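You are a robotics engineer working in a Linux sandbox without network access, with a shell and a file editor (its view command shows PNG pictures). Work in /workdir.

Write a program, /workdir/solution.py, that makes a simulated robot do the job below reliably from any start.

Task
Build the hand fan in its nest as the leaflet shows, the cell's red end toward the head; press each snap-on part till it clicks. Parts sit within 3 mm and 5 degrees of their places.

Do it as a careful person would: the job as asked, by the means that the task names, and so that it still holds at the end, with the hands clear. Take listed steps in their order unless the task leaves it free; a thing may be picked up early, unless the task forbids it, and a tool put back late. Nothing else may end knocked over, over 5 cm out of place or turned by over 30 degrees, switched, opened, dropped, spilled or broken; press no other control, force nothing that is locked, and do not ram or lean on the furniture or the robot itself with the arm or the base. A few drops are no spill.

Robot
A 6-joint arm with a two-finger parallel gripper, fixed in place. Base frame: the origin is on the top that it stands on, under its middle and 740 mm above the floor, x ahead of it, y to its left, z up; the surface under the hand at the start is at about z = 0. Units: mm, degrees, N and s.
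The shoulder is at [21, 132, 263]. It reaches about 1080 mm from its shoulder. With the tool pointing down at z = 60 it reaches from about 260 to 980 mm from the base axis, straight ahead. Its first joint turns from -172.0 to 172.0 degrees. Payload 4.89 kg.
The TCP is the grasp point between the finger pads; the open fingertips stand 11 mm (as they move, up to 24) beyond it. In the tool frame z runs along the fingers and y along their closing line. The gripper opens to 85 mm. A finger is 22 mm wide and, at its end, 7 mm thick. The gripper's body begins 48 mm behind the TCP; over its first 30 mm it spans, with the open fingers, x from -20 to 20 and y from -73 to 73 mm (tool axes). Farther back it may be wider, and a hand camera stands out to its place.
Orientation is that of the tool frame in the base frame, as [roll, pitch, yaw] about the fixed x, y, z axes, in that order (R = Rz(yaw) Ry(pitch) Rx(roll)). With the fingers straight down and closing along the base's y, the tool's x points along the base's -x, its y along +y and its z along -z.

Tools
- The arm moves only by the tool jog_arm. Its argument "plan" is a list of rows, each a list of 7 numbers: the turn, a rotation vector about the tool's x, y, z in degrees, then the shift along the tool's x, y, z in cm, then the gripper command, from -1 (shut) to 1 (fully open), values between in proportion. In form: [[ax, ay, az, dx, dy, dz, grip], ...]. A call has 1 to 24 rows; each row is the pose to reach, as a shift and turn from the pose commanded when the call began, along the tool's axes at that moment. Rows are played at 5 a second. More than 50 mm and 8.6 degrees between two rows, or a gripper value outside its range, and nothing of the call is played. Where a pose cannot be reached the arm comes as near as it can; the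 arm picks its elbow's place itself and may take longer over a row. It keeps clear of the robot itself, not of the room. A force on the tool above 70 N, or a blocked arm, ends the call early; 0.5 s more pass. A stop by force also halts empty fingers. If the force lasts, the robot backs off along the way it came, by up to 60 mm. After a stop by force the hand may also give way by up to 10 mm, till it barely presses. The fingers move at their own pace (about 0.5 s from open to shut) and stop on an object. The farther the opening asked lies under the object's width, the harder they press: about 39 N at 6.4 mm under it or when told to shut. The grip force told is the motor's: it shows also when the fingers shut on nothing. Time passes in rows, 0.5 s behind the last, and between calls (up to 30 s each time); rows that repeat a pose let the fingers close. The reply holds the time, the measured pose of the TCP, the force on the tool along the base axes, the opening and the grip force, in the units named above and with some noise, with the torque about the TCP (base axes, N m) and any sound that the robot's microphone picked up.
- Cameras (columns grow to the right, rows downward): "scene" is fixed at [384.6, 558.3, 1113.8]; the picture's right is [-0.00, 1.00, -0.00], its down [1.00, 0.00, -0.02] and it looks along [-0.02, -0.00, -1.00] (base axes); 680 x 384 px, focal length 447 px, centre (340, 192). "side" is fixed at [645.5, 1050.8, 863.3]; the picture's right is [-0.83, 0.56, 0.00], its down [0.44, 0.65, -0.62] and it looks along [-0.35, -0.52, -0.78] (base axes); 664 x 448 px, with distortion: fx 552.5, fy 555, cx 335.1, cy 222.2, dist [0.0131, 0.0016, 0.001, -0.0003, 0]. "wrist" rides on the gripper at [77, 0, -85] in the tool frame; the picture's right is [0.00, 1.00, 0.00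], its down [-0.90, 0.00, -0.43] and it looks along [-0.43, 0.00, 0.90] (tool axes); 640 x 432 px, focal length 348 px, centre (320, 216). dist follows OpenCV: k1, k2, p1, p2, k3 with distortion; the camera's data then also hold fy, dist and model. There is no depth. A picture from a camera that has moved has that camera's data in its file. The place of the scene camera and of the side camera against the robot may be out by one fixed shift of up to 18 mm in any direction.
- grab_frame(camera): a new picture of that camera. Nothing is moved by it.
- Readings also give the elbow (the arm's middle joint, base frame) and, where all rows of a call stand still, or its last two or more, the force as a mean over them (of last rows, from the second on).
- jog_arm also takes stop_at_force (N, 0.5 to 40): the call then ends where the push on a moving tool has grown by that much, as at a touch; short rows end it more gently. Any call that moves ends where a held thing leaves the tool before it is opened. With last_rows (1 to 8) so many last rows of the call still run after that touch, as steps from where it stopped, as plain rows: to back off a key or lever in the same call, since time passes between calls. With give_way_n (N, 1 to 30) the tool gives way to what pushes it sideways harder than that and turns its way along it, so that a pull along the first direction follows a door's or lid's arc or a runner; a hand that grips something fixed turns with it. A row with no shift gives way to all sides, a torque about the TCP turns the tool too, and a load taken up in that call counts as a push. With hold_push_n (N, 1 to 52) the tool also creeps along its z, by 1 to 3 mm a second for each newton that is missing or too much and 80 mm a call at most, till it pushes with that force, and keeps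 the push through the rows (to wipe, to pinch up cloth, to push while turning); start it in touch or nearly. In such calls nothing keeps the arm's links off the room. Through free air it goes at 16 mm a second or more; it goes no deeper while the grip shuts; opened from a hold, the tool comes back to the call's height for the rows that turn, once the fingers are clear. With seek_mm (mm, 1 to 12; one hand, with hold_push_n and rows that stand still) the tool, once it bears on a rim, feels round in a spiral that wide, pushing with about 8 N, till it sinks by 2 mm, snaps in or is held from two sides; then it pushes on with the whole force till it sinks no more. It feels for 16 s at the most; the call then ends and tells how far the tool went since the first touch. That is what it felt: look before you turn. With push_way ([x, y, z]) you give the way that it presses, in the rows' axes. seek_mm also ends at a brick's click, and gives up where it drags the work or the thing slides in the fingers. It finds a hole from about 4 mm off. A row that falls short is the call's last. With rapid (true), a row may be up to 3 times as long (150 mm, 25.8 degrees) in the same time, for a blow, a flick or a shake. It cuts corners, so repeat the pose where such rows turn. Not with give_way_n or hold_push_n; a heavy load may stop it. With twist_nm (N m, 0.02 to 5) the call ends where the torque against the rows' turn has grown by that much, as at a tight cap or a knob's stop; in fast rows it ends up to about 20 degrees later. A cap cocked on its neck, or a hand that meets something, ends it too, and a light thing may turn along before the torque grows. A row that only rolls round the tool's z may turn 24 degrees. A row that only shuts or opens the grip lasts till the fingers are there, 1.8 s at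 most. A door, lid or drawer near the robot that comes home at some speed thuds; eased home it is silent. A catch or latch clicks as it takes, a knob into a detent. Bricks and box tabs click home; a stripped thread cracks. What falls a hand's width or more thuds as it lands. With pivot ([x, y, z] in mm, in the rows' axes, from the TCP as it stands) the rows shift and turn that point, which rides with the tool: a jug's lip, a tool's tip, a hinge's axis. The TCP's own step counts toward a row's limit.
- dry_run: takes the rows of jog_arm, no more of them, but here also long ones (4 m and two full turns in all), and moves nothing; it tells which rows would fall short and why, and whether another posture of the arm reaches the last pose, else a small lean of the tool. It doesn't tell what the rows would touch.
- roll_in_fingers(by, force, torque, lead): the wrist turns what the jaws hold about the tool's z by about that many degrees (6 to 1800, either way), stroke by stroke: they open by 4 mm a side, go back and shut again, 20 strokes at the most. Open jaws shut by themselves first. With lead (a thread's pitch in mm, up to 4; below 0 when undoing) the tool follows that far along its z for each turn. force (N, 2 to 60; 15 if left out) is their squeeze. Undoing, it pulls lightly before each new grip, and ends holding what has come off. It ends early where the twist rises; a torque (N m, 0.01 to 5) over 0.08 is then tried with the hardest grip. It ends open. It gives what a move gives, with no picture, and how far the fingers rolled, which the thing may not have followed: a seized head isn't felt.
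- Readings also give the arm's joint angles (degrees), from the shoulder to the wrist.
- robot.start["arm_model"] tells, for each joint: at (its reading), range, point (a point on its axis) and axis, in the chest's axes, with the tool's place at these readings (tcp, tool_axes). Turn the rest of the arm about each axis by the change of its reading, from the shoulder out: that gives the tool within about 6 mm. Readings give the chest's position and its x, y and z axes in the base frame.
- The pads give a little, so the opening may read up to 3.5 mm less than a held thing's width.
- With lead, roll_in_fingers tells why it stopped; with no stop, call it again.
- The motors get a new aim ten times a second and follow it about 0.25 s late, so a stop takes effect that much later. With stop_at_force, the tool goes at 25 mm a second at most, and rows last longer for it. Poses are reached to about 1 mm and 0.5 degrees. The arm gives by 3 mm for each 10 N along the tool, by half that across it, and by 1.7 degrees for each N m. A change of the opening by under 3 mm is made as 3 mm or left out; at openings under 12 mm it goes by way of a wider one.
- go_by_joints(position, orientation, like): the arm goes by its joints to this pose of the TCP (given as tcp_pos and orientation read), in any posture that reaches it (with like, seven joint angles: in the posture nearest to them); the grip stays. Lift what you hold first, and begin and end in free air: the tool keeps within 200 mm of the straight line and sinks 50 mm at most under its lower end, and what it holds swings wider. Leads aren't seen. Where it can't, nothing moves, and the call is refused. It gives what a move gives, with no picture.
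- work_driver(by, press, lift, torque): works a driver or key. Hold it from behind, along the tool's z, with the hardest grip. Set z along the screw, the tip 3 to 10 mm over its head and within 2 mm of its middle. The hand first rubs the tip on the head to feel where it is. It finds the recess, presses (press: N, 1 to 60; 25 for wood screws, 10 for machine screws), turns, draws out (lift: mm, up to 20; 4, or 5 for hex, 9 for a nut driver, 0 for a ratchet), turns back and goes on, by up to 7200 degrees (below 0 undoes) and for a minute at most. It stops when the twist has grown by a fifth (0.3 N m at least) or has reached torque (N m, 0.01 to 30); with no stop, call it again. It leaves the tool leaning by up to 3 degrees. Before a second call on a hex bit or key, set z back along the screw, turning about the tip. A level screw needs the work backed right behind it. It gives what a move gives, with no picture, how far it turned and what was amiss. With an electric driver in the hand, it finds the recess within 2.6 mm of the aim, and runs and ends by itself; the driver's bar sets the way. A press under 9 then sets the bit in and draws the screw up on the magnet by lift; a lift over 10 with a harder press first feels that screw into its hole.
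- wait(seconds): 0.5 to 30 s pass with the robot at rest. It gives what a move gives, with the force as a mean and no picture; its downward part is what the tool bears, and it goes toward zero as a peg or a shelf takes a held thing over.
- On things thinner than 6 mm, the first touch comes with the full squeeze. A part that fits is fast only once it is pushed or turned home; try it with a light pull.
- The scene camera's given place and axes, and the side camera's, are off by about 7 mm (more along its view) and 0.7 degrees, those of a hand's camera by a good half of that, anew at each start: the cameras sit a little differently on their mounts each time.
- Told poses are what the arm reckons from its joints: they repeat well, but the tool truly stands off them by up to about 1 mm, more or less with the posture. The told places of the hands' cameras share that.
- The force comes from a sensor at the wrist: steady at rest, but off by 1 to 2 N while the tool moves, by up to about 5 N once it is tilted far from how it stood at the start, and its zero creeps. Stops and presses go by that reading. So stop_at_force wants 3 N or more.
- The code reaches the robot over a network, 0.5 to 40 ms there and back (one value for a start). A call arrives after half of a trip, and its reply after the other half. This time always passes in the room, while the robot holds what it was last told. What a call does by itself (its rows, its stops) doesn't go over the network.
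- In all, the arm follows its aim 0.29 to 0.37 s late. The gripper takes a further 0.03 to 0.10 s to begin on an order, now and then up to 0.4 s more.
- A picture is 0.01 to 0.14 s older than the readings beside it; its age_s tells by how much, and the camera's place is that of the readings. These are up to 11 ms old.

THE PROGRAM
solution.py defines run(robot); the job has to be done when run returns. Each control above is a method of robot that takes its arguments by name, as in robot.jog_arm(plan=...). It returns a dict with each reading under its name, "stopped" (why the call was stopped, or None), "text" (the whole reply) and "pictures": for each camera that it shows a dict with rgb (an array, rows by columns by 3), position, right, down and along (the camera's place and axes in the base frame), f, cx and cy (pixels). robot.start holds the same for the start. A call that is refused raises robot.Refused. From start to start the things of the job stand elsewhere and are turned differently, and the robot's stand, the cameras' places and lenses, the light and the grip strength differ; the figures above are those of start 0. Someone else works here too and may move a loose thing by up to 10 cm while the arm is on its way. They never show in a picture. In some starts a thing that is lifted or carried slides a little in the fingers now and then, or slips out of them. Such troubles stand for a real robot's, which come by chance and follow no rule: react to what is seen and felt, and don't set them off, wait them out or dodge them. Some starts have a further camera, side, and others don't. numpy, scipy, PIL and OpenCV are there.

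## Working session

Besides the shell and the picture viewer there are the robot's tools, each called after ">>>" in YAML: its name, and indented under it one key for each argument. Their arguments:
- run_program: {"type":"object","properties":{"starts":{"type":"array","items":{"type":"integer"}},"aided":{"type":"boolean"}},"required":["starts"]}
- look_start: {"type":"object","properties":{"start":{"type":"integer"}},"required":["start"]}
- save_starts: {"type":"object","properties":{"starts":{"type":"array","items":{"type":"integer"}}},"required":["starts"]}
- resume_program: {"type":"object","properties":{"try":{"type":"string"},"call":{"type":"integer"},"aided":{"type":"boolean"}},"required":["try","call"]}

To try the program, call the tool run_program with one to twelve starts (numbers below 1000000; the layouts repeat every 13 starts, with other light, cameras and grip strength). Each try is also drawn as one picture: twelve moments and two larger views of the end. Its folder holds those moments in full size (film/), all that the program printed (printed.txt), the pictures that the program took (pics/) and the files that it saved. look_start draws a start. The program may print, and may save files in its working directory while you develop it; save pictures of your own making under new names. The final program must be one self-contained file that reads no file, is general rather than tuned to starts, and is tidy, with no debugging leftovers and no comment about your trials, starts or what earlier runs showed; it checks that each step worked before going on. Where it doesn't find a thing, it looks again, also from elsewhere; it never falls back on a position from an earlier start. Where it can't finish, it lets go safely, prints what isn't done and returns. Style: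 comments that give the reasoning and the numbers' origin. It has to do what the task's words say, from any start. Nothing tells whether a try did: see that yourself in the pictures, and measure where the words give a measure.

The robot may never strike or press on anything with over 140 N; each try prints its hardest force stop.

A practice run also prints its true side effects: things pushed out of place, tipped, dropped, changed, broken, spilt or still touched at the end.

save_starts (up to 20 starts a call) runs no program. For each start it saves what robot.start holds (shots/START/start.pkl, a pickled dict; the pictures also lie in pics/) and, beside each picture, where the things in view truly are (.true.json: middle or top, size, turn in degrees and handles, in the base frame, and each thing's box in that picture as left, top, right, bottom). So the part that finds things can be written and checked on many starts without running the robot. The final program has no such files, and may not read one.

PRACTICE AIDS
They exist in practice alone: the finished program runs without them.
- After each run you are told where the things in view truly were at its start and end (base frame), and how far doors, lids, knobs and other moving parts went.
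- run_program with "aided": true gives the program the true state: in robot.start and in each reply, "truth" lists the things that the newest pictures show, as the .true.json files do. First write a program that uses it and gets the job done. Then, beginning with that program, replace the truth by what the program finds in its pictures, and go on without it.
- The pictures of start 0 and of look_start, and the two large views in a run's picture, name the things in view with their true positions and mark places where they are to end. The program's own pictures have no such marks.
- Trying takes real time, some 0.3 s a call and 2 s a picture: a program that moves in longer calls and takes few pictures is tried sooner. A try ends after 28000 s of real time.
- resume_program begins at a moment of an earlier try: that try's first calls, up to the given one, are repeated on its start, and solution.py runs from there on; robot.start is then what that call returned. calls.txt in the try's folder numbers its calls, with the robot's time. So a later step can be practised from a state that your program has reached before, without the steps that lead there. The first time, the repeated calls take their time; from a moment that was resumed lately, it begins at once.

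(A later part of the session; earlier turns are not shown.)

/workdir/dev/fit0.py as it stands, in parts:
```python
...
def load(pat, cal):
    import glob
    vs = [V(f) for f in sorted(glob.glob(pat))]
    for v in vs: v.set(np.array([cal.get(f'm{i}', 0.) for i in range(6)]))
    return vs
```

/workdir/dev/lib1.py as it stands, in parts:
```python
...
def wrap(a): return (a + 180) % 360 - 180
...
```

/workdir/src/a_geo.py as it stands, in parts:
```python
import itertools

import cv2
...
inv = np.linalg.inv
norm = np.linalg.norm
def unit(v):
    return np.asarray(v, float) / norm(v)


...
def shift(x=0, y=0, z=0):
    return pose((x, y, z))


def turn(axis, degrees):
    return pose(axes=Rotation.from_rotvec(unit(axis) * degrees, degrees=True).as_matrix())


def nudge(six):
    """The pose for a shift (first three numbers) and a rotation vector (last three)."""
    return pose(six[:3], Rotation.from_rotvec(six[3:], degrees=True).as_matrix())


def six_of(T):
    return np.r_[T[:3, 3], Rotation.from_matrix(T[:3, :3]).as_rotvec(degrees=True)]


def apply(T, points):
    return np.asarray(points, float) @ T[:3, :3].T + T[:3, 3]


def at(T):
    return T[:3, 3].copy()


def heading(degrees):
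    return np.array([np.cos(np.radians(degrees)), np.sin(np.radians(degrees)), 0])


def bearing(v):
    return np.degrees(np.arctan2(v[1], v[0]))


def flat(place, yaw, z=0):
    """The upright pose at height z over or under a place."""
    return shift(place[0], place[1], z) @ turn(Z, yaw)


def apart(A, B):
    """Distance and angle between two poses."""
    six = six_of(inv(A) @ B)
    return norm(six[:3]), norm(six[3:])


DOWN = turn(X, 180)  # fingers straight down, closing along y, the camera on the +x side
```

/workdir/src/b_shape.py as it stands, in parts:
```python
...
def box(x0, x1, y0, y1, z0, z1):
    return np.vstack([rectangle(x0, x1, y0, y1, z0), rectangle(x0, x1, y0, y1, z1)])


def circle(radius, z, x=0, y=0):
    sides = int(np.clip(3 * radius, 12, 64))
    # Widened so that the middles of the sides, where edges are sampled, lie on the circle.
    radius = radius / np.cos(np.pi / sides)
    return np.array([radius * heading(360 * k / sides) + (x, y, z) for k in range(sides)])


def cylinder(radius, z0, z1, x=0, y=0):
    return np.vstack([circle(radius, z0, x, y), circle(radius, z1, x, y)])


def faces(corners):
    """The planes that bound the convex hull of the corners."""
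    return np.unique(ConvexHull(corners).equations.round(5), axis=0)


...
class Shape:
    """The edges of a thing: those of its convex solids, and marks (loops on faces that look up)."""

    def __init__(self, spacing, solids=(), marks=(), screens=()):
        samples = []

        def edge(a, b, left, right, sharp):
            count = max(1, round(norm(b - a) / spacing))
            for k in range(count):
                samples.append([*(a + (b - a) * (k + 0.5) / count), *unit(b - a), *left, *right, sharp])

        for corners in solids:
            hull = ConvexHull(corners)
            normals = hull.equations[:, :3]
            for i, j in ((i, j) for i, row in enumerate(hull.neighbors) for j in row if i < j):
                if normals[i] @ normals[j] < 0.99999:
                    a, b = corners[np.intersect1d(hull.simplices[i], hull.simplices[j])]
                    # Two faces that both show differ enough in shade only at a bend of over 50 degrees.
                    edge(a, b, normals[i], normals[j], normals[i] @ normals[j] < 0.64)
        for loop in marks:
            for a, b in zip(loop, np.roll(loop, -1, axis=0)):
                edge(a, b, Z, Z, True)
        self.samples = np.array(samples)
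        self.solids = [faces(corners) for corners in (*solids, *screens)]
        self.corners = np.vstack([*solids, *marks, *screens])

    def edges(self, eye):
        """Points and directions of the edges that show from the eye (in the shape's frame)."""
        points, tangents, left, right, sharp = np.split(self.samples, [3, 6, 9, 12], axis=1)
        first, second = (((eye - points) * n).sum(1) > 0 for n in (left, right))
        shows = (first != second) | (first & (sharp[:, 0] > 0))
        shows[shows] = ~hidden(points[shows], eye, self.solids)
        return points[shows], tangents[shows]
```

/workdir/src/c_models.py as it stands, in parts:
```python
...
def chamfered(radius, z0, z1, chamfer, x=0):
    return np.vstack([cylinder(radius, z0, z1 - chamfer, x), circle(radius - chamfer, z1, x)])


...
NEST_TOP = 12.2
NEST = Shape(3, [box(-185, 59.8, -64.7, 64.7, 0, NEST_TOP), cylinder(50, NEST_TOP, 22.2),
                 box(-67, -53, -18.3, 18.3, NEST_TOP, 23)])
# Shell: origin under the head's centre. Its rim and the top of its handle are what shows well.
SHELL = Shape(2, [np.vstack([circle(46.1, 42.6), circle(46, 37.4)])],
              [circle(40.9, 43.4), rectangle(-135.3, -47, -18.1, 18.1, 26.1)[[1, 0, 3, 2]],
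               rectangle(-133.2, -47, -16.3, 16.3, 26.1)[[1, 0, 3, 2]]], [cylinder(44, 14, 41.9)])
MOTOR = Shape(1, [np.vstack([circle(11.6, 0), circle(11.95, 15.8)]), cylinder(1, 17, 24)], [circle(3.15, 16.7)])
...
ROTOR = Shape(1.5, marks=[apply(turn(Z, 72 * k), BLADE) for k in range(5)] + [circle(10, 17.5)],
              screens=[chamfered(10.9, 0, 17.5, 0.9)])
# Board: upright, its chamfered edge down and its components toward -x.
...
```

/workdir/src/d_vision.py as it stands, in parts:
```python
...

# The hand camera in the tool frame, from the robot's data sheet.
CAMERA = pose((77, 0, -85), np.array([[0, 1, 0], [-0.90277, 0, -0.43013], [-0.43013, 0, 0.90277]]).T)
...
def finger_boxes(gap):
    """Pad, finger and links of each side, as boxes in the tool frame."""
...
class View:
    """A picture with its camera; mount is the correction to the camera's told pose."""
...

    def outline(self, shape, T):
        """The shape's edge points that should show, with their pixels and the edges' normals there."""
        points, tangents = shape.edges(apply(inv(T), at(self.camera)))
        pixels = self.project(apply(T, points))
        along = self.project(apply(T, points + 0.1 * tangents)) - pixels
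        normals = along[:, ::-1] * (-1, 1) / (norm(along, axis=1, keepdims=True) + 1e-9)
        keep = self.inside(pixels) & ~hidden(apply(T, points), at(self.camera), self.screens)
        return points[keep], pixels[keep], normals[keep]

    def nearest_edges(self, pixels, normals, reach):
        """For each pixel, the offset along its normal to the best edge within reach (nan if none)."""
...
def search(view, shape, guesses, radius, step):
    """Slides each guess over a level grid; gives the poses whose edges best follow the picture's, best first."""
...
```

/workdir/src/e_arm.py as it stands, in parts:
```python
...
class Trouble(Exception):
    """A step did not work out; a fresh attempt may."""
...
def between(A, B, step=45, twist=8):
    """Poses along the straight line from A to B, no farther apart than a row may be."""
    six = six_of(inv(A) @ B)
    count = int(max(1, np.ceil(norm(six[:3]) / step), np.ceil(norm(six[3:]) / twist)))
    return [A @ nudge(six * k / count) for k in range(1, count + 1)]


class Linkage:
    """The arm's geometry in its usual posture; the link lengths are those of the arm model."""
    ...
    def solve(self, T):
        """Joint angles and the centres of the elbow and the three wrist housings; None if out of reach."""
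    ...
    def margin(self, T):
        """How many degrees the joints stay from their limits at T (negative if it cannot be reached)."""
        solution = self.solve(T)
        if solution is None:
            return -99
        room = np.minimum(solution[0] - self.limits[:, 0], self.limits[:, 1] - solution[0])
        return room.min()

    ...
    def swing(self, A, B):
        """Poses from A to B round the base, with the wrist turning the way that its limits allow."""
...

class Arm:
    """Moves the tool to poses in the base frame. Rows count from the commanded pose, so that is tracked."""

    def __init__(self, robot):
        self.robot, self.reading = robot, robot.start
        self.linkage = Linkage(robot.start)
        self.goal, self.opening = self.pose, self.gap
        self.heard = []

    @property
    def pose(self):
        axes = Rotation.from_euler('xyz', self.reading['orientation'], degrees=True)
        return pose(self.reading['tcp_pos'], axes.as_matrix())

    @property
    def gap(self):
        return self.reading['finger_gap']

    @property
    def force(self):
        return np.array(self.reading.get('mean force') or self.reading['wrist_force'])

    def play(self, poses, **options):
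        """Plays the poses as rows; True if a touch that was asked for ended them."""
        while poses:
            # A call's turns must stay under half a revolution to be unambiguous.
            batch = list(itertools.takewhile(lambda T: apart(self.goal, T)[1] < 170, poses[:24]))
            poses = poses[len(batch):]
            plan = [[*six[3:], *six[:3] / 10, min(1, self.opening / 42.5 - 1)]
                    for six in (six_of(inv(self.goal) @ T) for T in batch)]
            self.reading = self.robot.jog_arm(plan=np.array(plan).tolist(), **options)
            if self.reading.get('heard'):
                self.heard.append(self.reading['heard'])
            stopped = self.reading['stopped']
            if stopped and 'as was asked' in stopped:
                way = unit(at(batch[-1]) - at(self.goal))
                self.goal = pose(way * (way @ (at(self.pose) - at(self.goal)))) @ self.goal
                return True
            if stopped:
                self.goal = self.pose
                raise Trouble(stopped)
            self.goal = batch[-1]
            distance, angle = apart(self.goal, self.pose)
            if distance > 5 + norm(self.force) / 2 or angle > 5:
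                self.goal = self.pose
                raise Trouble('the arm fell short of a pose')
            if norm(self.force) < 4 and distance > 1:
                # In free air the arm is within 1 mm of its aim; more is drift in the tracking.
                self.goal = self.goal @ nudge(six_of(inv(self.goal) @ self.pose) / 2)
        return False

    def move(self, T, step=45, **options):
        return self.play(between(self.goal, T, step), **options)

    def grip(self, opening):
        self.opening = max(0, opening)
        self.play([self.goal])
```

```bash
cd /workdir; cat runs/010_start12/printed.txt | cut -c1-220 | tail -45; cat runs/013_start12/printed.txt | cut -c1-220 | tail -40; cat runs/015_start12/printed.txt | cut -c1-600 | tail -12
```

```text
shell on table [ 425.81 -353.04    2.71] yaw 15.9 tilt [ 0.08 -5.  ] sup 0.77
  at grasp     t8.4 cmd [-85.    0.   36.3] pos [-84.4  -0.4  36.5] F [-0.  -0.4  0.8] T [0.07 0.   0.  ] gap 58.5 0.1 
  closed       t10.3 cmd [-85.    0.   36.3] pos [-84.5  -0.3  37. ] F [0.  0.1 3. ] T [ 0.05 -0.29  0.06] gap 31.1 48.8 
   in hand shell [-2.02 -0.61 -2.95 -0.04  0.57 -0.52] sup 0.38
   in hand shell [ 0.27  0.01 -0.02 -0.05  0.11 -0.  ] sup 0.40
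  above        t18.2 cmd [-0.2 -0.2  6.3] pos [-0.2 -0.3  6.6] F [-0.6  0.2  1.1] T [-0.03 -0.06  0.01] gap 31.1 48.6 
  touch        t20.3 cmd [-0.2 -0.2  0.2] pos [-0.  -0.1  0.2] F [-0.5 -0.5  1.9] T [ 0.04 -0.04  0.01] gap 31.1 48.2 
   shell in nest [ 0.25 -0.39 14.17 -0.06 -0.7  -0.07] sup 0.87
   truth shell (array([-48.38,  -0.79,  19.43]), np.float64(-89.80297921884781), 0)
motor on table [405.05  45.78  -0.71] yaw -147.0 tilt [0. 0.] sup 0.92
  at grasp     t29.4 cmd [ 0.  -0.  31.3] pos [-0.4 -0.1 31.1] F [0.4 0.4 1.5] T [-0.06  0.05 -0.01] gap 45.9 0.0 
  closed       t30.6 cmd [ 0.  -0.  31.3] pos [-0.3 -0.2 30.8] F [0.4 0.6 1.6] T [-0.07  0.04  0.  ] gap 23.5 53.3 
   in hand motor [-1.1   0.58 -0.85  0.65  1.2   0.  ] sup 0.80
   in hand motor [-0.53  0.42 -0.57  0.42  0.63 -0.06] sup 0.79
   shell in nest [-0.25 -0.12 13.56 -0.07 -0.2  -0.07] sup 0.82
  above        t38.5 cmd [-0.9 -0.4 10.9] pos [-0.6 -0.7 11.3] F [-0.5 -0.2  1. ] T [ 0.04 -0.08 -0.  ] gap 23.5 53.0 
  touch        t40.4 cmd [-0.9 -0.4  5.9] pos [-0.4 -0.3  5.9] F [-0.6  0.1  1.7] T [-0.01 -0.11  0.01] gap 23.5 53.3 
  push 0       t41.2 cmd [-0.9 -0.4  4.4] pos [-0.3 -0.4  5.9] F [-0.9  0.5  4. ] T [ 0.05 -0.11 -0.  ] gap 23.5 52.5 
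  push 1       t42.1 cmd [-0.9 -0.3  2.9] pos [-0.3 -0.4  5.8] F [-0.8  2.1  8.8] T [ 0.07  0.   -0.03] gap 23.5 52.5 
  push 2       t42.9 cmd [-0.9 -0.3  1.4] pos [-0.2 -0.4  5.8] F [-0.9  2.7 11.5] T [ 0.11  0.04 -0.03] gap 23.5 52.6 
  push 3       t43.8 cmd [-0.9 -0.3 -0.1] pos [-0.  -0.5  5.4] F [-0.2  3.9 14.8] T [ 0.13  0.06 -0.05] gap 23.5 53.0 
  push 4       t44.6 cmd [-0.9 -0.3 -1.6] pos [ 0.8 -0.9  2.2] F [ 1.4  2.4 10.6] T [ 0.11 -0.22  0.02] gap 23.5 52.3 
  push 5       t45.5 cmd [-0.9 -0.3 -3.1] pos [ 0.9 -1.   2.1] F [ 2.2  2.8 13. ] T [ 0.09 -0.19 -0.  ] gap 23.5 52.9 
  push 6       t46.3 cmd [-1.  -0.3 -4.6] pos [ 1.  -1.   1.4] F [ 1.5  4.2 15.6] T [ 0.11 -0.23 -0.01] gap 23.5 52.6 
  push 7       t47.2 cmd [-1.  -0.3 -6.1] pos [ 1.  -1.   1.4] F [ 1.4  4.7 18.6] T [ 0.1  -0.2  -0.01] gap 23.5 52.6 
  push 8       t48.0 cmd [-1.  -0.3 -7.6] pos [ 0.9 -1.1  1.2] F [ 0.8  5.8 23.1] T [ 0.15 -0.2  -0.02] gap 23.5 53.6 
  push 9       t48.9 cmd [-1.  -0.3 -9.1] pos [ 0.6 -0.8  0.5] F [ 0.1  6.9 24.4] T [ 0.17 -0.14 -0.05] gap 23.5 53.0 snap
  relaxed      t49.7 cmd [-0.9 -0.3 -2.3] pos [ 0.6 -0.8  0.5] F [2.3 1.7 8.6] T [ 0.04 -0.24 -0.02] gap 23.5 52.9 
   shell in nest [ 0.1   0.   13.47  0.04 -0.25  0.12] sup 0.77
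   truth motor (array([-1.02, -0.28, 15.53]), np.float64(123.01024084108847), 0)
lean 12 [254.34 110.19  34.91]
Traceback (most recent call last):
  File "solution.py", line 579, in run
    go(a,shift(z=40)@G); look(a,'rotor_tilt'); a.move(G,10); say(a,'at',T); a.grip(10); say(a,'closed',T); look(a,'rotor_tilt')
                                               ~~~~~~^^^^^^
  File "solution.py", line 465, in move
    return self.play(between(self.goal, T, step), **options)
           ~~~~~~~~~^^^^^^^^^^^^^^^^^^^^^^^^^^^^^^^^^^^^^^^^
  File "solution.py", line 458, in play
    raise Trouble('the arm fell short of a pose')
<run_path>.Trouble: the arm fell short of a pose
  start        t87.2 cmd [-0.4 -0.9 32.6] pos [-0.4 -0.9 32.6] F [-1.3  0.3  0.8] T [-0.03 -0.19  0.01] gap 21.6 52.6 
  touch        t88.6 cmd [-0.4 -0.9 29.3] pos [-0.4 -0.8 29.3] F [-0.9 -0.1  1.7] T [ 0.05 -0.09  0.02] gap 21.6 52.6 
time: 92.5 | tcp_pos: [621.5, -156.0, 68.9] | orientation: [179.9, 0.1, -134.9] | wrist_force: [0.0, -0.6, 3.3] | mean force: [-2.56, -0.37, 10.16] | ft_torque: [0.03, -0.01, 0.02] | finger_gap: 21.6 | grip_force: 52.7 |
  seek         t92.5 cmd [-0.4 -0.9 29.3] pos [-2.  -0.6 22.8] F [-2.1  1.5 10.2] T [ 0.01 -0.03  0.02] gap 21.6 52.7 snap
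  still        t93.6 cmd [-2.  -0.6 22.8] pos [-2.  -0.6 22.8] F [-0.4 -0.3  2.2] T [ 0.05 -0.04  0.02] gap 21.6 52.6 
  up10         t94.6 cmd [-2.  -0.6 22.8] pos [-2.  -0.9 32.3] F [0.4 0.8 0. ] T [-0.1   0.07 -0.01] gap 21.6 52.7 
  open         t95.7 cmd [-2.  -0.9 32.3] pos [-2.  -0.9 32.3] F [0.2 0.6 0.3] T [-0.09  0.05 -0.01] gap 34.4 0.0 
   shell in nest [-0.26  0.21 12.27  0.07 -0.15 -0.17] sup 0.85
   truth (array([-1.36, -1.17, 28.74]), np.float64(128.30077294911965), 0)
       [ 149.75, -352.77,  234.41],
       [ 279.61, -319.72,  234.41],
       [ 303.65, -414.18,  212.05]]))
  at           t132.0 cmd [15.1  0.  26.6] pos [14.7  0.3 26.3] F [ 0.2 -0.5  0.9] T [ 0.   -0.09  0.03] gap 40.9 0.1 
  closed       t133.8 cmd [15.1  0.  26.6] pos [15.   0.3 26.4] F [-0.  -0.5  0.8] T [-0.04 -0.09  0.07] gap 26.0 52.3 
in hand [-0.66  0.03 -2.88 -0.09 -1.    0.04] 0.9083333333333333
margin 60.87784709228011 (array([-60.81,  51.12,  89.66, 106.74,  44.49,  46.56]), array([[ 221.38, -288.93,  529.86],
       [ 342.28, -505.32,  226.17],
       [ 459.26, -439.96,  226.17],
       [ 499.68, -512.3 ,  170.2 ]]))
in hand [-0.55  0.06 -2.54 -0.04 -0.83 -0.01] 0.9166666666666666
holder [ 637.97 -339.83   -0.14] yaw -32.1 tilt [0. 0.] 0.7682403433476395
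```

```bash
cd /workdir; mkdir -p old && cp -r src old/src1 && python3 - <<'E'
import re
p='src/b_shape.py'; s=open(p).read()
s=s.replace('''    """The edges of a thing: those of its convex solids, and marks (loops on faces that look up)."""

    def __init__(self, spacing, solids=(), marks=(), screens=()):
''','''    """A thing's edges, sampled at a spacing, and the room that it takes.

    solids are convex pieces, given by their corners, whose edges show; marks are loops of edges on faces that
    look up; screens only hide edges, and bulk only takes room.
    """

    def __init__(self, spacing, solids=(), marks=(), screens=(), bulk=()):
''')
s=s.replace('''        self.solids = [faces(corners) for corners in (*solids, *screens)]
        self.corners = np.vstack([*solids, *marks, *screens])
''','''        self.solids = [faces(corners) for corners in (*solids, *screens)]
        self.bodies = [*solids, *screens, *bulk]
        self.corners = np.vstack(self.bodies)

    def plus(self, other, T):
        """This shape with another fixed to it at the pose T."""
        both = copy.copy(self)
        points, *directions, sharp = np.split(other.samples, [3, 6, 9, 12], axis=1)
        moved = np.hstack([apply(T, points), *(d @ T[:3, :3].T for d in directions), sharp])
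        both.samples = np.vstack([self.samples, moved])
        both.solids = self.solids + [planes @ inv(T) for planes in other.solids]
        both.bodies = self.bodies + [apply(T, body) for body in other.bodies]
        both.corners = np.vstack(both.bodies)
        return both
''')
open(p,'w').write(s)
p='src/a_geo.py'; s=open(p).read()
s=s.replace('import itertools\n','import copy\nimport itertools\n'); open(p,'w').write(s)
p='src/c_models.py'; s=open(p).read()
s=s.replace('''                 box(-67, -53, -18.3, 18.3, NEST_TOP, 23)])
''','''                 box(-67, -53, -18.3, 18.3, NEST_TOP, 23)], bulk=[box(-135, -122, -28, 28, 0, 33)])
# Leaflet: origin at the middle of its front foot; it leans back, toward +x, by 35 degrees.
LEAFLET = Shape(6, marks=[np.array([(0, -210, 1), (0, 210, 1), (185, 210, 265), (185, -210, 265)])],
                bulk=[box(0.7 * (z - 12), 193, -210, 210, 0, z) for z in range(12, 277, 12)])
REST = Shape(3, [box(-101, 101, -52, 52, 0, 6)], bulk=[box(-80, -50, -25, 25, 0, 17)])
''')
s=s.replace('''[cylinder(44, 14, 41.9)])''','''[cylinder(44, 14, 41.9)],
              [box(-140, -40, -18.1, 18.1, 11, 26)])''')
s=s.replace('''              screens=[chamfered(10.9, 0, 17.5, 0.9)])''','''              screens=[chamfered(10.9, 0, 17.5, 0.9)], bulk=[cylinder(34.5, 2, 9.5)])''')
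open(p,'w').write(s)
p='src/e_arm.py'; s=open(p).read()
s=s[:s.index('class Arm:')]+'''class Arm:
    """Moves the tool to poses in the base frame. Rows count from the commanded pose, so that is tracked."""

    def __init__(self, robot):
        self.robot, self.reading = robot, robot.start
        self.linkage = Linkage(robot.start)
        self.goal, self.opening = self.pose, self.gap
        self.clicked = False

    @property
    def pose(self):
        axes = Rotation.from_euler('xyz', self.reading['orientation'], degrees=True)
        return pose(self.reading['tcp_pos'], axes.as_matrix())

    @property
    def gap(self):
        return self.reading['finger_gap']

    @property
    def push(self):
        """How hard the tool presses down."""
        return self.reading['wrist_force'][2]

    def rows(self, poses):
        sixes = [six_of(inv(self.goal) @ T) for T in poses]
        return np.array([[*six[3:], *six[:3] / 10, min(1, self.opening / 42.5 - 1)] for six in sixes]).tolist()

    def accepts(self, poses):
        """Whether the robot, which alone knows its own body and stand, can pass through the poses."""
        some = np.unique(np.linspace(len(poses) - 1, 0, 24).round().astype(int))
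        return 'fall short' not in self.robot.dry_run(plan=self.rows([poses[k] for k in some]))['text']

    def call(self, poses, **options):
        """Plays one call's rows; True if the touch that was asked for ended them."""
        self.reading = self.robot.jog_arm(plan=self.rows(poses), **options)
        self.clicked |= 'snap' in str(self.reading.get('heard'))
        stopped = self.reading['stopped']
        if 'seek_mm' in options:
            self.goal = self.pose
        elif not stopped:
            self.goal = poses[-1]
        elif 'as was asked' in stopped:
            way = unit(at(poses[-1]) - at(self.goal))
            self.goal = pose(way * (way @ (at(self.pose) - at(self.goal)))) @ self.goal
            return True
        else:
            self.goal = self.pose
            raise Trouble(stopped)
        return False

    def follow(self, poses):
        """Goes through the poses, in free air."""
        while poses:
            # A call's turns must stay under half a revolution to be unambiguous.
            batch = list(itertools.takewhile(lambda T: apart(self.goal, T)[1] < 170, poses[:24]))
            poses = poses[len(batch):]
            self.call(batch)
            distance, angle = apart(self.goal, self.pose)
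            if distance > 6 or angle > 4:
                self.goal = self.pose
                raise Trouble('the arm fell short of a pose')
            if distance > 1 or angle > 0.5:
                # Poses are reached to 1 mm and 0.5 degrees; more than that is drift in the tracking.
                self.goal = self.goal @ nudge(0.7 * six_of(inv(self.goal) @ self.pose))
                poses = between(self.goal, poses[0]) + poses[1:] if poses else []

    def move(self, T, step=45):
        self.follow(between(self.goal, T, step))

    def feel(self, T, step=1.5):
        """Goes toward T until the push on the tool has grown by 4 N; True if it has."""
        poses = between(self.goal, T, step)
        return any(self.call(poses[k:k + 24], stop_at_force=4) for k in range(0, len(poses), 24))

    def grip(self, opening):
        self.opening = max(0, opening)
        self.call([self.goal])
'''
open(p,'w').write(s)
p='src/d_vision.py'; s=open(p).read()
s=s.replace('''    def outline(self, shape, T):''','''    def plan(self, image, z):
        """An image of this view's size redrawn on the map, as if all that it shows lay at the height z."""
        K = np.array([[self.focal[0], 0, self.centre[0]], [0, self.focal[1], self.centre[1]], [0, 0, 1]])
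        places = np.array([[MESH, 0, -EXTENT], [0, MESH, -EXTENT], [0, 0, z], [0, 0, 1]])
        return cv2.warpPerspective(image.astype(np.float32), K @ inv(self.camera)[:3] @ places, MAP,
                                   flags=cv2.INTER_LINEAR | cv2.WARP_INVERSE_MAP)

    def outline(self, shape, T):''')
s=s.replace('''# The hand camera in''','''# Maps of the bench cover all that the arm reaches, in cells of 2 mm; columns run along x and rows along y.
MESH, EXTENT, MAP = 2, 1100, (1101, 1101)


def cells(points):
    return np.clip((np.asarray(points)[..., :2] + EXTENT) / MESH, 0, MAP[0] - 1).round().astype(np.int32)


def disc(radius):
    size = 2 * round(radius / MESH) + 1
    return cv2.getStructuringElement(cv2.MORPH_ELLIPSE, (size, size))


# The hand camera in''')
open(p,'w').write(s)
E
cat > src/f_room.py <<'E'

# ---------------------------------------------------------------- keeping clear

def skin(corners, spacing):
    """Points all over the surface of the corners' convex hull."""
    points = []
    for triangle in corners[ConvexHull(corners).simplices]:
        n = int(np.ceil(norm(triangle - np.roll(triangle, 1, axis=0), axis=1).max() / spacing))
        points += [np.array([i, j, n - i - j]) @ triangle / n for i in range(n + 1) for j in range(n + 1 - i)]
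    points = np.array(points)
    return points[np.unique((points / (0.6 * spacing)).round(), axis=0, return_index=True)[1]]


# Behind the fingers, in the tool frame: the gripper's body, the wrist sensor, and the camera on its bracket.
BODY = np.vstack([skin(corners, 14) for corners in
                  (box(-20, 20, -73, 73, -78, -48), cylinder(48, -200, -78), box(30, 98, -21, 21, -130, -65))])
# The arm's housings are some 60 mm in radius; only their lower halves can meet what stands on the bench.
HOUSING = np.array([62 * (np.cos(dip) * heading(a) - np.sin(dip) * Z)
                    for a in range(0, 360, 30) for dip in (0, 0.5, 1, 1.5)])


def hand_points(gap, load=None, held=None):
    """Points on the hand and on the shape that it holds at the pose held, in the tool frame."""
    pieces = [BODY] + [np.vstack([corners, skin(corners, 8)]) for corners in finger_boxes(gap)]
    if load:
        pieces += [apply(held, skin(body, 10)) for body in load.bodies]
    return np.vstack(pieces)


class Room:
    """What is known to stand on the bench."""

    def __init__(self, linkage):
        self.linkage = linkage
        self.things = {}  # name: (shape, pose)
        self.bare = np.zeros(MAP, np.uint8)  # where bare bench has been seen

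    def __getitem__(self, name):
        return self.things[name][1]

    def relief(self, margin, without=()):
        """A map of heights, with all things widened by the margin."""
        heights = np.zeros(MAP, np.float32)
        # The robot's plate is 35 mm high. Around the base, it is whatever large patch is not bare bench.
        (x0, y0), (x1, y1) = cells([(-180, -280), (170, 280)])
        heights[y0:y1, x0:x1] = 37 * cv2.morphologyEx(1 - self.bare[y0:y1, x0:x1], cv2.MORPH_OPEN,
                                                      np.ones((61, 61)), borderValue=0)
        bodies = [apply(T, body) for name, (shape, T) in self.things.items() if name not in without
                  for body in shape.bodies]
        for body in sorted(bodies, key=lambda body: body[:, 2].max()):
            cv2.fillConvexPoly(heights, cv2.convexHull(cells(body)), body[:, 2].max() + 1)
        return cv2.dilate(heights, disc(margin))

    def robot_points(self, T, hand):
        elbow, first, *others = self.linkage.solve(T)[1]
        centres = np.vstack([np.linspace(elbow, first, 6)[2:], others])
        return np.vstack([apply(T, hand), (centres[:, None] + HOUSING).reshape(-1, 3)])

    def lift(self, T, hand, relief):
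        """How far the tool would have to rise from T for the hand and the arm to clear the relief."""
        points = self.robot_points(T, hand)
        column, row = cells(points).T
        return (relief[row, column] - points[:, 2]).max()

    def fits(self, T, hand, relief, rise=0):
        """Whether the tool can stand at T and rise from there. A wall may stand right behind the leaflet."""
        if min(self.linkage.margin(T), self.linkage.margin(shift(z=rise) @ T)) < 0.5:
            return False
        return self.lift(T, hand, relief) <= 0 and (
            'leaflet' not in self.things or apply(inv(self['leaflet']), self.robot_points(T, hand))[:, 0].max() < 230)

    def route(self, A, B, hand):
        """Rows from A to B: straight up, round the base low over whatever is in the way, and straight down."""
        # Passing 12 mm over at least 20 mm also clears any small part that is no longer where it was seen.
        relief = np.maximum(self.relief(18), 20) + 12
        way = [A] + self.linkage.swing(A, B)
        if any(self.linkage.solve(T) is None for T in way):
            return None
        level = np.array([T[2, 3] for T in way])
        needed = level + [max(0, self.lift(T, hand, relief)) for T in way]
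        # The arm cuts corners, so it climbs a row early and comes down a row late.
        blocked = np.pad(np.where(needed > level, needed, 0), 1)
        needed = np.max([needed, blocked[:-2], blocked[2:]], axis=0)
        way = [shift(z=z) @ T for z, T in zip(needed - level, way)]
        stops = [A, way[0], *way, way[-1], B]
        return [T for P, Q in zip(stops, stops[1:]) for T in between(P, Q, 48, 8.3)]
E
cat > src/g_find.py <<'E'

# ---------------------------------------------------------------- finding things

def nest_candidates(view):
    """Rough poses of the nest, best first: where a pale plate with a dark ring and two dark bars matches the map."""
    shown = view.plan(np.ones(view.size[::-1]), 15)[::2, ::2] > 0.99
    pale = np.sqrt(view.plan(view.rgb.min(2), 15))[::2, ::2]
    pale[~shown] = np.median(pale[shown])
    ticks = np.arange(-160, 161, 2 * MESH)
    grid = np.dstack([*np.meshgrid(ticks, ticks), np.zeros((len(ticks),) * 2)])
    yaws, scores = range(0, 360, 5), []
    for yaw in yaws:
        x, y, _ = np.moveaxis(apply(shift(-62.5) @ turn(Z, -yaw), grid), 2, 0)
        r = np.hypot(x, y)
        dark = ((r > 35) & (r < 50)) | ((abs(x + 60) < 7) & (abs(y) < 18)) | ((abs(x + 128) < 7) & (abs(y) < 28))
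        plate = (abs(x + 62.5) < 122.5) & (abs(y) < 65) & ~dark
        # The ring gets three times the weight, so that it counts about as much as the outline.
        weight = (abs(x + 62.5) < 140) * (abs(y) < 83) * (1 + 2 * (r < 60))
        weight = weight / weight.sum()
        pattern = plate - (weight * plate).sum()
        variance = cv2.filter2D(pale ** 2, -1, weight) - cv2.filter2D(pale, -1, weight) ** 2
        scores.append(cv2.filter2D(pale, -1, weight * pattern)
                      / np.sqrt((np.maximum(variance, 0) + 1) * (weight * pattern ** 2).sum()))
    best, which = np.max(scores, axis=0), np.argmax(scores, axis=0)
    # Other things correlate by 0.5 at the most.
    peaks = np.argwhere((best == cv2.dilate(best, np.ones((31, 31)))) & shown & (best > 0.52))
    return [flat(2 * MESH * peak[::-1] - EXTENT, yaws[which[tuple(peak)]]) @ shift(62.5)
            for peak in sorted(peaks, key=lambda peak: -best[tuple(peak)])]
E
cat > src/h_job.py <<'E'

# ---------------------------------------------------------------- the job

def gaze(place, yaw, height):
    """The upright tool pose that puts the camera this high over a place, in the finger-free part of its picture."""
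    return flat(place, yaw) @ shift(0.27 * height - CAMERA[0, 3], 0, height + CAMERA[2, 3]) @ DOWN


class Job:
    def __init__(self, robot):
        self.robot, self.arm = robot, Arm(robot)
        self.room = Room(self.arm.linkage)
        self.mount = np.eye(4)

    def look(self):
        return View(self.robot.grab_frame(camera='wrist')['pictures']['wrist'], self.mount, self.arm.gap)

    def hand(self):
        return hand_points(max(self.arm.gap, self.arm.opening))

    def go(self, *targets):
        """Goes to the first of the poses that the robot can get to, and gives its number."""
        hand = self.hand()
        for number, T in enumerate(targets):
            rows = self.arm.linkage.margin(T) > 0 and self.room.route(self.arm.goal, T, hand)
            if rows and self.arm.accepts(rows):
                self.arm.follow(rows)
                return number
        raise Trouble('no way leads there')

    def view_from(self, place, yaws, height):
        hand, relief = self.hand(), self.room.relief(20)
        self.go(*[T for T in (gaze(place, yaw, height) for yaw in yaws) if self.room.fits(T, hand, relief)])
        return self.look()

    def find_nest(self):
        # With the camera 420 mm up, the fingers pass over all things, of which the leaflet is the highest.
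        self.arm.move(flat(at(self.arm.goal), bearing(self.arm.goal[:3, 0]), 335) @ DOWN)
        pictures = self.robot.start['pictures']
        for angle in (0, -40, 40, -80, 80):
            for N in itertools.chain(*(nest_candidates(View(pictures[name]))[:2] for name in ('scene', 'wrist'))):
                yaw = bearing(N[:3, 0])
                view = self.view_from(at(N), [yaw + 180 + d for d in (0, 20, -20, 45, -45)], 420)
                N = search(view, NEST, [N @ turn(Z, d) for d in range(-6, 7, 2)], 45, 1.5)[0]
                N, support = refine([view], NEST, N, (5, 5, 0, 0, 0, 3))
                if support > 0.4:
                    self.room.things['nest'] = NEST, N
                    return view
            self.go(gaze(self.arm.linkage.origin + 500 * heading(angle), angle + 180, 420))
            pictures = {name: self.robot.grab_frame(camera=name)['pictures'][name] for name in ('scene', 'wrist')}
        raise Trouble('the nest is not to be seen')

    def find_leaflet(self, view):
        guesses = [self.room['nest'] @ shift(110, y) @ turn(Z, yaw) for y in (-60, 0, 60) for yaw in range(-12, 13)]
        L, support = refine([view], LEAFLET, search(view, LEAFLET, guesses, 60, 2)[0], (5, 5, 0, 0, 0, 3))
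        self.room.things['leaflet'] = LEAFLET, L

    def calibrate(self, first):
        """Finds how the hand camera truly sits: only then do views of the nest from all sides agree."""
        N, views = self.room['nest'], [first]
        for side in (180, 90, 0, -90):
            with contextlib.suppress(Trouble):
                yaws = [bearing(N[:3, 0]) + side + d for d in (0, 20, -20)]
                views.append(self.view_from(apply(N, (-40, 0, 0)), yaws, 190))
        seen = [refine([view], NEST, search(view, NEST, [N], 16, 0.7)[0], (5, 5, 0, 0, 0, 3))[0] for view in views]
        # The camera's told place is off by some 4 mm and 0.5 degrees.
        N, support = refine(views, NEST, N, (5, 5, 0, 0, 0, 3), (2, 3, 2, 1.5), None, (4, 4, 3, 0.5, 0.5, 0.5), seen)
        if support < 0.4:
            raise Trouble('the views of the nest do not agree')
        self.room.things['nest'] = NEST, N
        self.mount = inv(first.told) @ first.camera
        return views

    def overviews(self, height):
        """Pictures that between them show all of the bench in front of the leaflet, as far as the arm reaches."""
        N, linkage = self.room['nest'], self.arm.linkage
        places = apply(N, list(itertools.product(range(-430, 140, 40), range(-500, 501, 40), [0])))
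        radii = norm((places - linkage.origin)[:, :2], axis=1)
        places = places[(radii > 130) & (radii < 1050)]
        hand, relief = self.hand(), self.room.relief(20)
        stations = [gaze(place, yaw, height) for place in places[::3] for yaw in range(0, 360, 45)]
        stations = [T for T in stations if linkage.margin(T) > 5 and self.room.fits(T, hand, relief)]
        local = np.array([apply(inv(T @ CAMERA), places) for T in stations])
        # The fingers leave the upper part of the picture free; the limits keep whole parts inside it.
        across, down = np.moveaxis(local[..., :2] / np.maximum(local[..., 2:], 1), 2, 0)
        shows = (abs(across) < 0.78) & (down > -0.53) & (down < 0.13)
        views, unseen = [], np.ones(len(places), bool)
        while (shows & unseen).sum(1).max() > 2:
            travel = [norm(at(T) - at(self.arm.goal)) + 2 * apart(T, self.arm.goal)[1] for T in stations]
            best = np.argsort(np.divide(travel, 60) - (shows & unseen).sum(1) - 99 * (shows & unseen).any(1))[:12]
            unseen &= ~shows[best[self.go(*(stations[k] for k in best))]]
            views.append(self.look())
        return views

    def survey(self):
        view = self.find_nest()
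        self.find_leaflet(view)
        self.views = self.calibrate(view) + self.overviews(360)


def run(robot):
    job = Job(robot)
    job.survey()
E
sed -i 's/^import copy/import contextlib\nimport copy/' src/a_geo.py
cat > dev/wrap.py <<'E'

# ================= dev wrapper
import pickle,time as _time,traceback
np.set_printoptions(suppress=True,precision=2,linewidth=200)
_D=dict(n=0,job=None,views=[])
def _desc(T): return '%s yaw %.1f tilt %s'%(at(T),bearing(T[:3,0]),six_of(inv(flat(at(T),bearing(T[:3,0])))@T)[3:5])
def _flush(v):
    im=cv2.resize(v.rgb.astype(np.uint8),None,fx=2,fy=2,interpolation=cv2.INTER_CUBIC)
    for s,P in list(v.items.values())[-14:]:
        _,u,n=v.outline(s,P)
        if len(u):
            for p,d in zip(u,v.nearest_edges(u,n,1.5)):
                cv2.circle(im,tuple(np.round(((p+.5)*2-.5)*8).astype(int)),8,(255,0,255) if abs(d)<1 else (255,200,0),-1,cv2.LINE_AA,3)
    cv2.imwrite(v.name+'.jpg',im[:,:,::-1],[1,88])
def _look(self):
    import sys
    r=self.robot.grab_frame(camera='wrist'); r['finger_gap']=self.arm.gap; r['mount']=self.mount; r['tcp']=self.arm.pose
    v=View(r['pictures']['wrist'],self.mount,self.arm.gap); _D['n']+=1
    f=sys._getframe(1)
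    while f.f_code.co_name in('view_from','<listcomp>'): f=f.f_back
    v.name='%03d_%s'%(_D['n'],f.f_code.co_name); v.items={}; r['things']={k:T for k,(s,T) in self.room.things.items()}
    pickle.dump(r,open(v.name+'.pkl','wb')); return v
Job.look=_look
_refine=refine
def _name(shape):
    return next((k for k,v in globals().items() if v is shape and k.isupper()),'shape')
def refine(views,shape,T,*a,**k):
    import sys
    R,s=_refine(views,shape,T,*a,**k); who=sys._getframe(1).f_code.co_name
    if who not in ('spot','<listcomp>','<genexpr>','verify'):
        print('   fit',who,_name(shape),[getattr(v,'name','')[:3] for v in views],_desc(R),'moved',six_of(inv(T)@R),'sup %.2f'%s)
        for v in views:
            if hasattr(v,'items'): v.items[_name(shape)]=(shape,R); _flush(v)
    return R,s
_acc=Arm.accepts
def _accepts(self,poses):
    some = np.unique(np.linspace(len(poses) - 1, 0, 24).round().astype(int))
    t=self.robot.dry_run(plan=self.rows([poses[k] for k in some]))['text']
    if 'fall short' in t: print('   dry',at(poses[-1]),t[:200])
    return 'fall short' not in t
Arm.accepts=_accepts
_init=Job.__init__
def _i(self,robot): _init(self,robot); _D['job']=self
Job.__init__=_i
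_run=run
def run(robot):
    t=_time.process_time()
    try: _run(robot)
    except Exception: traceback.print_exc(); print(traceback.format_exc())
    j=_D['job']; print('mount',six_of(j.mount),'time',j.arm.reading['time'],'cpu %.0f'%(_time.process_time()-t),'pictures',_D['n'])
    pickle.dump(dict(mount=j.mount,things={k:T for k,(s,T) in j.room.things.items()}),open('final.pkl','wb'))
E
cat > mk.sh <<'E'
#!/bin/bash
# mk.sh [dev]  -> solution.py
cd /workdir
if [ "$1" = dev ]; then cat src/[a-z]_*.py dev/wrap.py $2 > solution.py; else cat src/[a-z]_*.py > solution.py; fi
python3 -c "import ast;ast.parse(open('/workdir/solution.py').read())" && wc -l solution.py
E
chmod +x mk.sh; ./mk.sh dev; sed -i "s/\[a-e\]_/[a-z]_/" dev/dv.py; cd dev; python3 - <<'E'
from dv import *
import time
for s in range(33):
    st=pickle.load(open(f'../shots/{s}/start.pkl','rb')); t=time.time()
    C=nest_candidates(View(st['pictures']['scene'])); W=nest_candidates(View(st['pictures']['wrist']))
    N=pickle.load(open('nests.pkl','rb'))[s%13]
    print(s,'%.1f'%(time.time()-t),[np.round(apart(N,T)).tolist() for T in C],[np.round(apart(N,T)).tolist() for T in W])
print(len(hand_points(40)))
E
```

```text
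802 solution.py
0 7.6 [[0.0, 0.0]] []
1 7.6 [[0.0, 0.0]] [[9.0, 0.0]]
2 7.2 [[0.0, 0.0]] []
3 7.0 [[0.0, 0.0]] []
4 7.0 [[0.0, 0.0]] []
5 7.2 [[0.0, 0.0]] [[21.0, 5.0]]
6 7.2 [[0.0, 0.0]] []
7 7.2 [[0.0, 0.0]] [[16.0, 0.0]]
8 7.0 [[0.0, 0.0]] []
9 6.9 [[0.0, 0.0]] []
10 7.2 [[0.0, 0.0]] [[14.0, 0.0]]
11 7.2 [[0.0, 0.0]] [[13.0, 0.0]]
12 8.2 [[0.0, 0.0]] [[16.0, 0.0]]
13 7.6 [[9.0, 0.0]] []
14 7.9 [[25.0, 0.0]] [[16.0, 0.0]]
15 7.7 [[24.0, 0.0]] []
16 7.9 [[13.0, 0.0]] [[13.0, 0.0]]
17 7.6 [[40.0, 0.0]] []
18 7.6 [[20.0, 0.0]] []
19 7.6 [[9.0, 0.0]] []
20 7.5 [[25.0, 0.0]] [[25.0, 0.0]]
21 7.6 [[24.0, 0.0], [23.0, 175.0]] []
22 7.7 [[32.0, 0.0]] [[18.0, 0.0]]
23 7.9 [[44.0, 0.0]] [[24.0, 0.0]]
24 8.0 [[23.0, 0.0]] [[4.0, 0.0]]
25 7.8 [[13.0, 0.0]] [[20.0, 0.0]]
26 7.6 [[13.0, 0.0]] []
27 8.0 [[4.0, 0.0]] []
28 7.5 [[13.0, 0.0]] []
29 7.1 [[34.0, 0.0]] []
30 7.0 [[29.0, 0.0]] []
31 6.9 [[32.0, 0.0]] []
32 7.0 [[27.0, 0.0]] [[22.0, 0.0]]
2130
```

```bash
cd /workdir; python3 - <<'E'
p='src/h_job.py'; s=open(p).read()
s=s.replace("for N in itertools.chain(*(nest_candidates(View(pictures[name]))[:2] for name in ('scene', 'wrist'))):","for N in (N for name in ('scene', 'wrist') for N in nest_candidates(View(pictures[name]))[:2]):")
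open(p,'w').write(s)
E
./mk.sh dev
```

```text
802 solution.py
```

>>> run_program:
  starts: [0,3]
  aided: true

```text
start 0: the program ran to its end; ended at 50 s after 33 calls; force stops 0; side effects: none; picture: runs/027_start0/film.png
truly, at the start (base frame, mm): rear shell middle [216.0, 358.0, 24.0], turned -29.0 degrees; circuit board middle [422.0, 613.0, 3.0], turned 177.0 degrees; fan motor middle [414.0, 485.0, 12.0], turned 98.0 degrees; small rotor middle [394.0, 196.0, 8.0], turned 158.0 degrees; battery cell middle [303.0, 720.0, 15.0], turned 99.0 degrees; handle cover middle [197.0, 677.0, 10.0], turned 91.0 degrees; speed knob middle [216.0, 937.0, 5.0], turned 101.0 degrees; tail loop middle [325.0, 50.0, 12.0], turned 68.0 degrees; front guard middle [75.0, 749.0, 7.0], turned 120.0 degrees; hub cap middle [202.0, 764.0, 5.0], turned 63.0 degrees; shell rest middle [248.0, 330.0, 8.0], turned 90.0 degrees
truly, at the end (base frame, mm): rear shell middle [216.0, 358.0, 24.0], turned -29.0 degrees; circuit board middle [422.0, 613.0, 3.0], turned 177.0 degrees; fan motor middle [414.0, 485.0, 12.0], turned 98.0 degrees; small rotor middle [394.0, 196.0, 8.0], turned 158.0 degrees; battery cell middle [303.0, 720.0, 15.0], turned 99.0 degrees; handle cover middle [197.0, 677.0, 10.0], turned 91.0 degrees; speed knob middle [216.0, 937.0, 5.0], turned 101.0 degrees; tail loop middle [325.0, 50.0, 12.0], turned 68.0 degrees; front guard middle [75.0, 749.0, 7.0], turned 120.0 degrees; hub cap middle [202.0, 764.0, 5.0], turned 63.0 degrees; shell rest middle [248.0, 330.0, 8.0], turned 90.0 degrees
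.83   0.  ] yaw 179.0 tilt [0. 0.] moved [-0.21 -0.38  0.    0.    0.   -0.08] sup 0.44
   fit calibrate NEST ['003'] [169.99 498.99   0.  ] yaw 179.1 tilt [0. 0.] moved [-0.08  0.46  0.    0.    0.    0.03] sup 0.37
   fit calibrate NEST ['004'] [168.9  495.98   0.  ] yaw 179.5 tilt [0. 0.] moved [0.31 0.67 0.   0.   0.   0.44] sup 0.35
   fit calibrate NEST ['005'] [167.68 497.51   0.  ] yaw 179.1 tilt [0. 0.] moved [-0.57  0.52  0.    0.    0.    0.04] sup 0.36
   fit calibrate NEST ['001', '002', '003', '004', '005'] [169.16 498.63   0.  ] yaw 179.3 tilt [0. 0.] moved [-1.4   3.6   0.    0.    0.    0.26] sup 0.52
Traceback (most recent call last):
  File "solution.py", line 799, in run
    try: _run(robot)
         ~~~~^^^^^^^
  File "solution.py", line 751, in run
    job.survey()
    ~~~~~~~~~~^^
  File "solution.py", line 746, in survey
    self.views = self.calibrate(view) + self.overviews(360)
                                        ~~~~~~~~~~~~~~^^^^^
  File "solution.py", line 739, in overviews
    unseen &= ~shows[best[self.go(*(stations[k] for k in best))]]
                          ~~~~~~~^^^^^^^^^^^^^^^^^^^^^^^^^^^^^^
  File "solution.py", line 675, in go
    self.arm.follow(rows)
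    ~~~~~~~~~~~~~~~^^^^^^
  File "solution.py", line 514, in follow
    self.call(batch)
    ~~~~~~~~~^^^^^^^
  File "solution.py", line 505, in call
    raise Trouble(stopped)
<run_path>.Trouble: stopped in row 21: the arm was blocked (forearm on something outside); the commanded pose is now the measured one
Traceback (most recent call last):
  File "solution.py", line 799, in run
    try: _run(robot)
         ~~~~^^^^^^^
  File "solution.py", line 751, in run
    job.survey()
    ~~~~~~~~~~^^
  File "solution.py", line 746, in survey
    self.views = self.calibrate(view) + self.overviews(360)
                                        ~~~~~~~~~~~~~~^^^^^
  File "solution.py", line 739, in overviews
    unseen &= ~shows[best[self.go(*(stations[k] for k in best))]]
                          ~~~~~~~^^^^^^^^^^^^^^^^^^^^^^^^^^^^^^
  File "solution.py", line 675, in go
    self.arm.follow(rows)
    ~~~~~~~~~~~~~~~^^^^^^
  File "solution.py", line 514, in follow
    self.call(batch)
    ~~~~~~~~~^^^^^^^
  File "solution.py", line 505, in call
    raise Trouble(stopped)
<run_path>.Trouble: stopped in row 21: the arm was blocked (forearm on something outside); the commanded pose is now the measured one

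mount [ 0.55  1.61 -2.52  0.47  0.34  0.02] time 50.3 cpu 9 pictures 9

start 3: the program ran to its end; ended at 55 s after 45 calls; force stops 0; side effects: none; picture: runs/027_start3/film.png
truly, at the start (base frame, mm): rear shell middle [249.0, -405.0, 26.0], turned -40.0 degrees; circuit board middle [172.0, -837.0, 3.0], turned -90.0 degrees; fan motor middle [323.0, -218.0, 12.0], turned 59.0 degrees; small rotor middle [274.0, -110.0, 8.0], turned 131.0 degrees; battery cell middle [171.0, -677.0, 15.0], turned -104.0 degrees; handle cover middle [332.0, -647.0, 10.0], turned 74.0 degrees; speed knob middle [434.0, -714.0, 5.0], turned -39.0 degrees; tail loop middle [190.0, -144.0, 12.0], turned -155.0 degrees; front guard middle [372.0, -800.0, 6.0], turned 98.0 degrees; hub cap middle [273.0, -831.0, 5.0], turned -145.0 degrees; hand fan leaflet middle [560.0, -440.0, 133.0], turned -84.0 degrees; shell rest middle [301.0, -330.0, 8.0], turned -90.0 degrees
truly, at the end (base frame, mm): rear shell middle [249.0, -405.0, 26.0], turned -40.0 degrees; circuit board middle [172.0, -837.0, 3.0], turned -90.0 degrees; fan motor middle [323.0, -218.0, 12.0], turned 59.0 degrees; small rotor middle [274.0, -110.0, 8.0], turned 131.0 degrees; battery cell middle [171.0, -677.0, 15.0], turned -104.0 degrees; handle cover middle [332.0, -647.0, 10.0], turned 74.0 degrees; speed knob middle [434.0, -714.0, 5.0], turned -39.0 degrees; tail loop middle [190.0, -144.0, 12.0], turned -155.0 degrees; front guard middle [372.0, -800.0, 6.0], turned 98.0 degrees; hub cap middle [273.0, -831.0, 5.0], turned -145.0 degrees; shell rest middle [301.0, -330.0, 8.0], turned -90.0 degrees; hand fan leaflet middle [560.0, -440.0, 133.0], turned -84.0 degrees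; cell holder middle [177.0, -655.0, 7.0], turned -104.0 degrees
   fit find_nest NEST ['001'] [ 373.73 -503.67    0.  ] yaw 1.1 tilt [0. 0.] moved [-0.77  0.83  0.    0.    0.    1.08] sup 0.50
   fit find_leaflet LEAFLET ['001'] [ 461.99 -449.48    0.  ] yaw 6.0 tilt [0. 0.] moved [ 0.08 -1.91  0.    0.    0.   -0.06] sup 0.70
   dry [ 333.25 -478.73  105.  ] would fall short: row 16, 17, 18, 19, 20, 21, 22, 23, 24 (row 16: joint 6 at its end (1 is at the shoulder); short by 2.0 mm and 105.0 degrees; another posture of the arm reaches the last pose)
   fit calibrate NEST ['001'] [ 373.76 -503.51    0.  ] yaw 1.2 tilt [0. 0.] moved [-0.68 -0.52  0.    0.    0.    0.1 ] sup 0.50
   fit calibrate NEST ['002'] [ 377.46 -505.9     0.  ] yaw -0.2 tilt [0. 0.] moved [ 0.22 -0.83  0.    0.    0.   -1.23] sup 0.32
   fit calibrate NEST ['003'] [ 382.73 -498.38    0.  ] yaw 0.2 tilt [0. 0.] moved [-0.12 -1.    0.    0.    0.   -0.85] sup 0.36
   fit calibrate NEST ['004'] [ 383.79 -498.07    0.  ] yaw 1.0 tilt [0. 0.] moved [ 0.26 -0.    0.    0.    0.   -0.06] sup 0.32
   fit calibrate NEST ['005'] [ 383.24 -504.87    0.  ] yaw 0.6 tilt [0. 0.] moved [-0.3  -0.49  0.    0.    0.   -0.48] sup 0.30
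   fit calibrate NEST ['001', '002', '003', '004', '005'] [ 380.16 -501.3     0.  ] yaw 0.3 tilt [0. 0.] moved [ 6.47  2.25  0.    0.    0.   -0.8 ] sup 0.42
   dry [  83.36 -297.11  275.  ] would fall short: row 7, 8, 9, 10 (row 7: the arm would meet the robot's body; short by 2.0 mm and 6.0 degrees; no clear posture reaches the last pose from here; it does with the tool turned by [-11.0
mount [ 2.1   1.72  6.03 -0.39  0.1  -0.11] time 55.0 cpu 9 pictures 14
```

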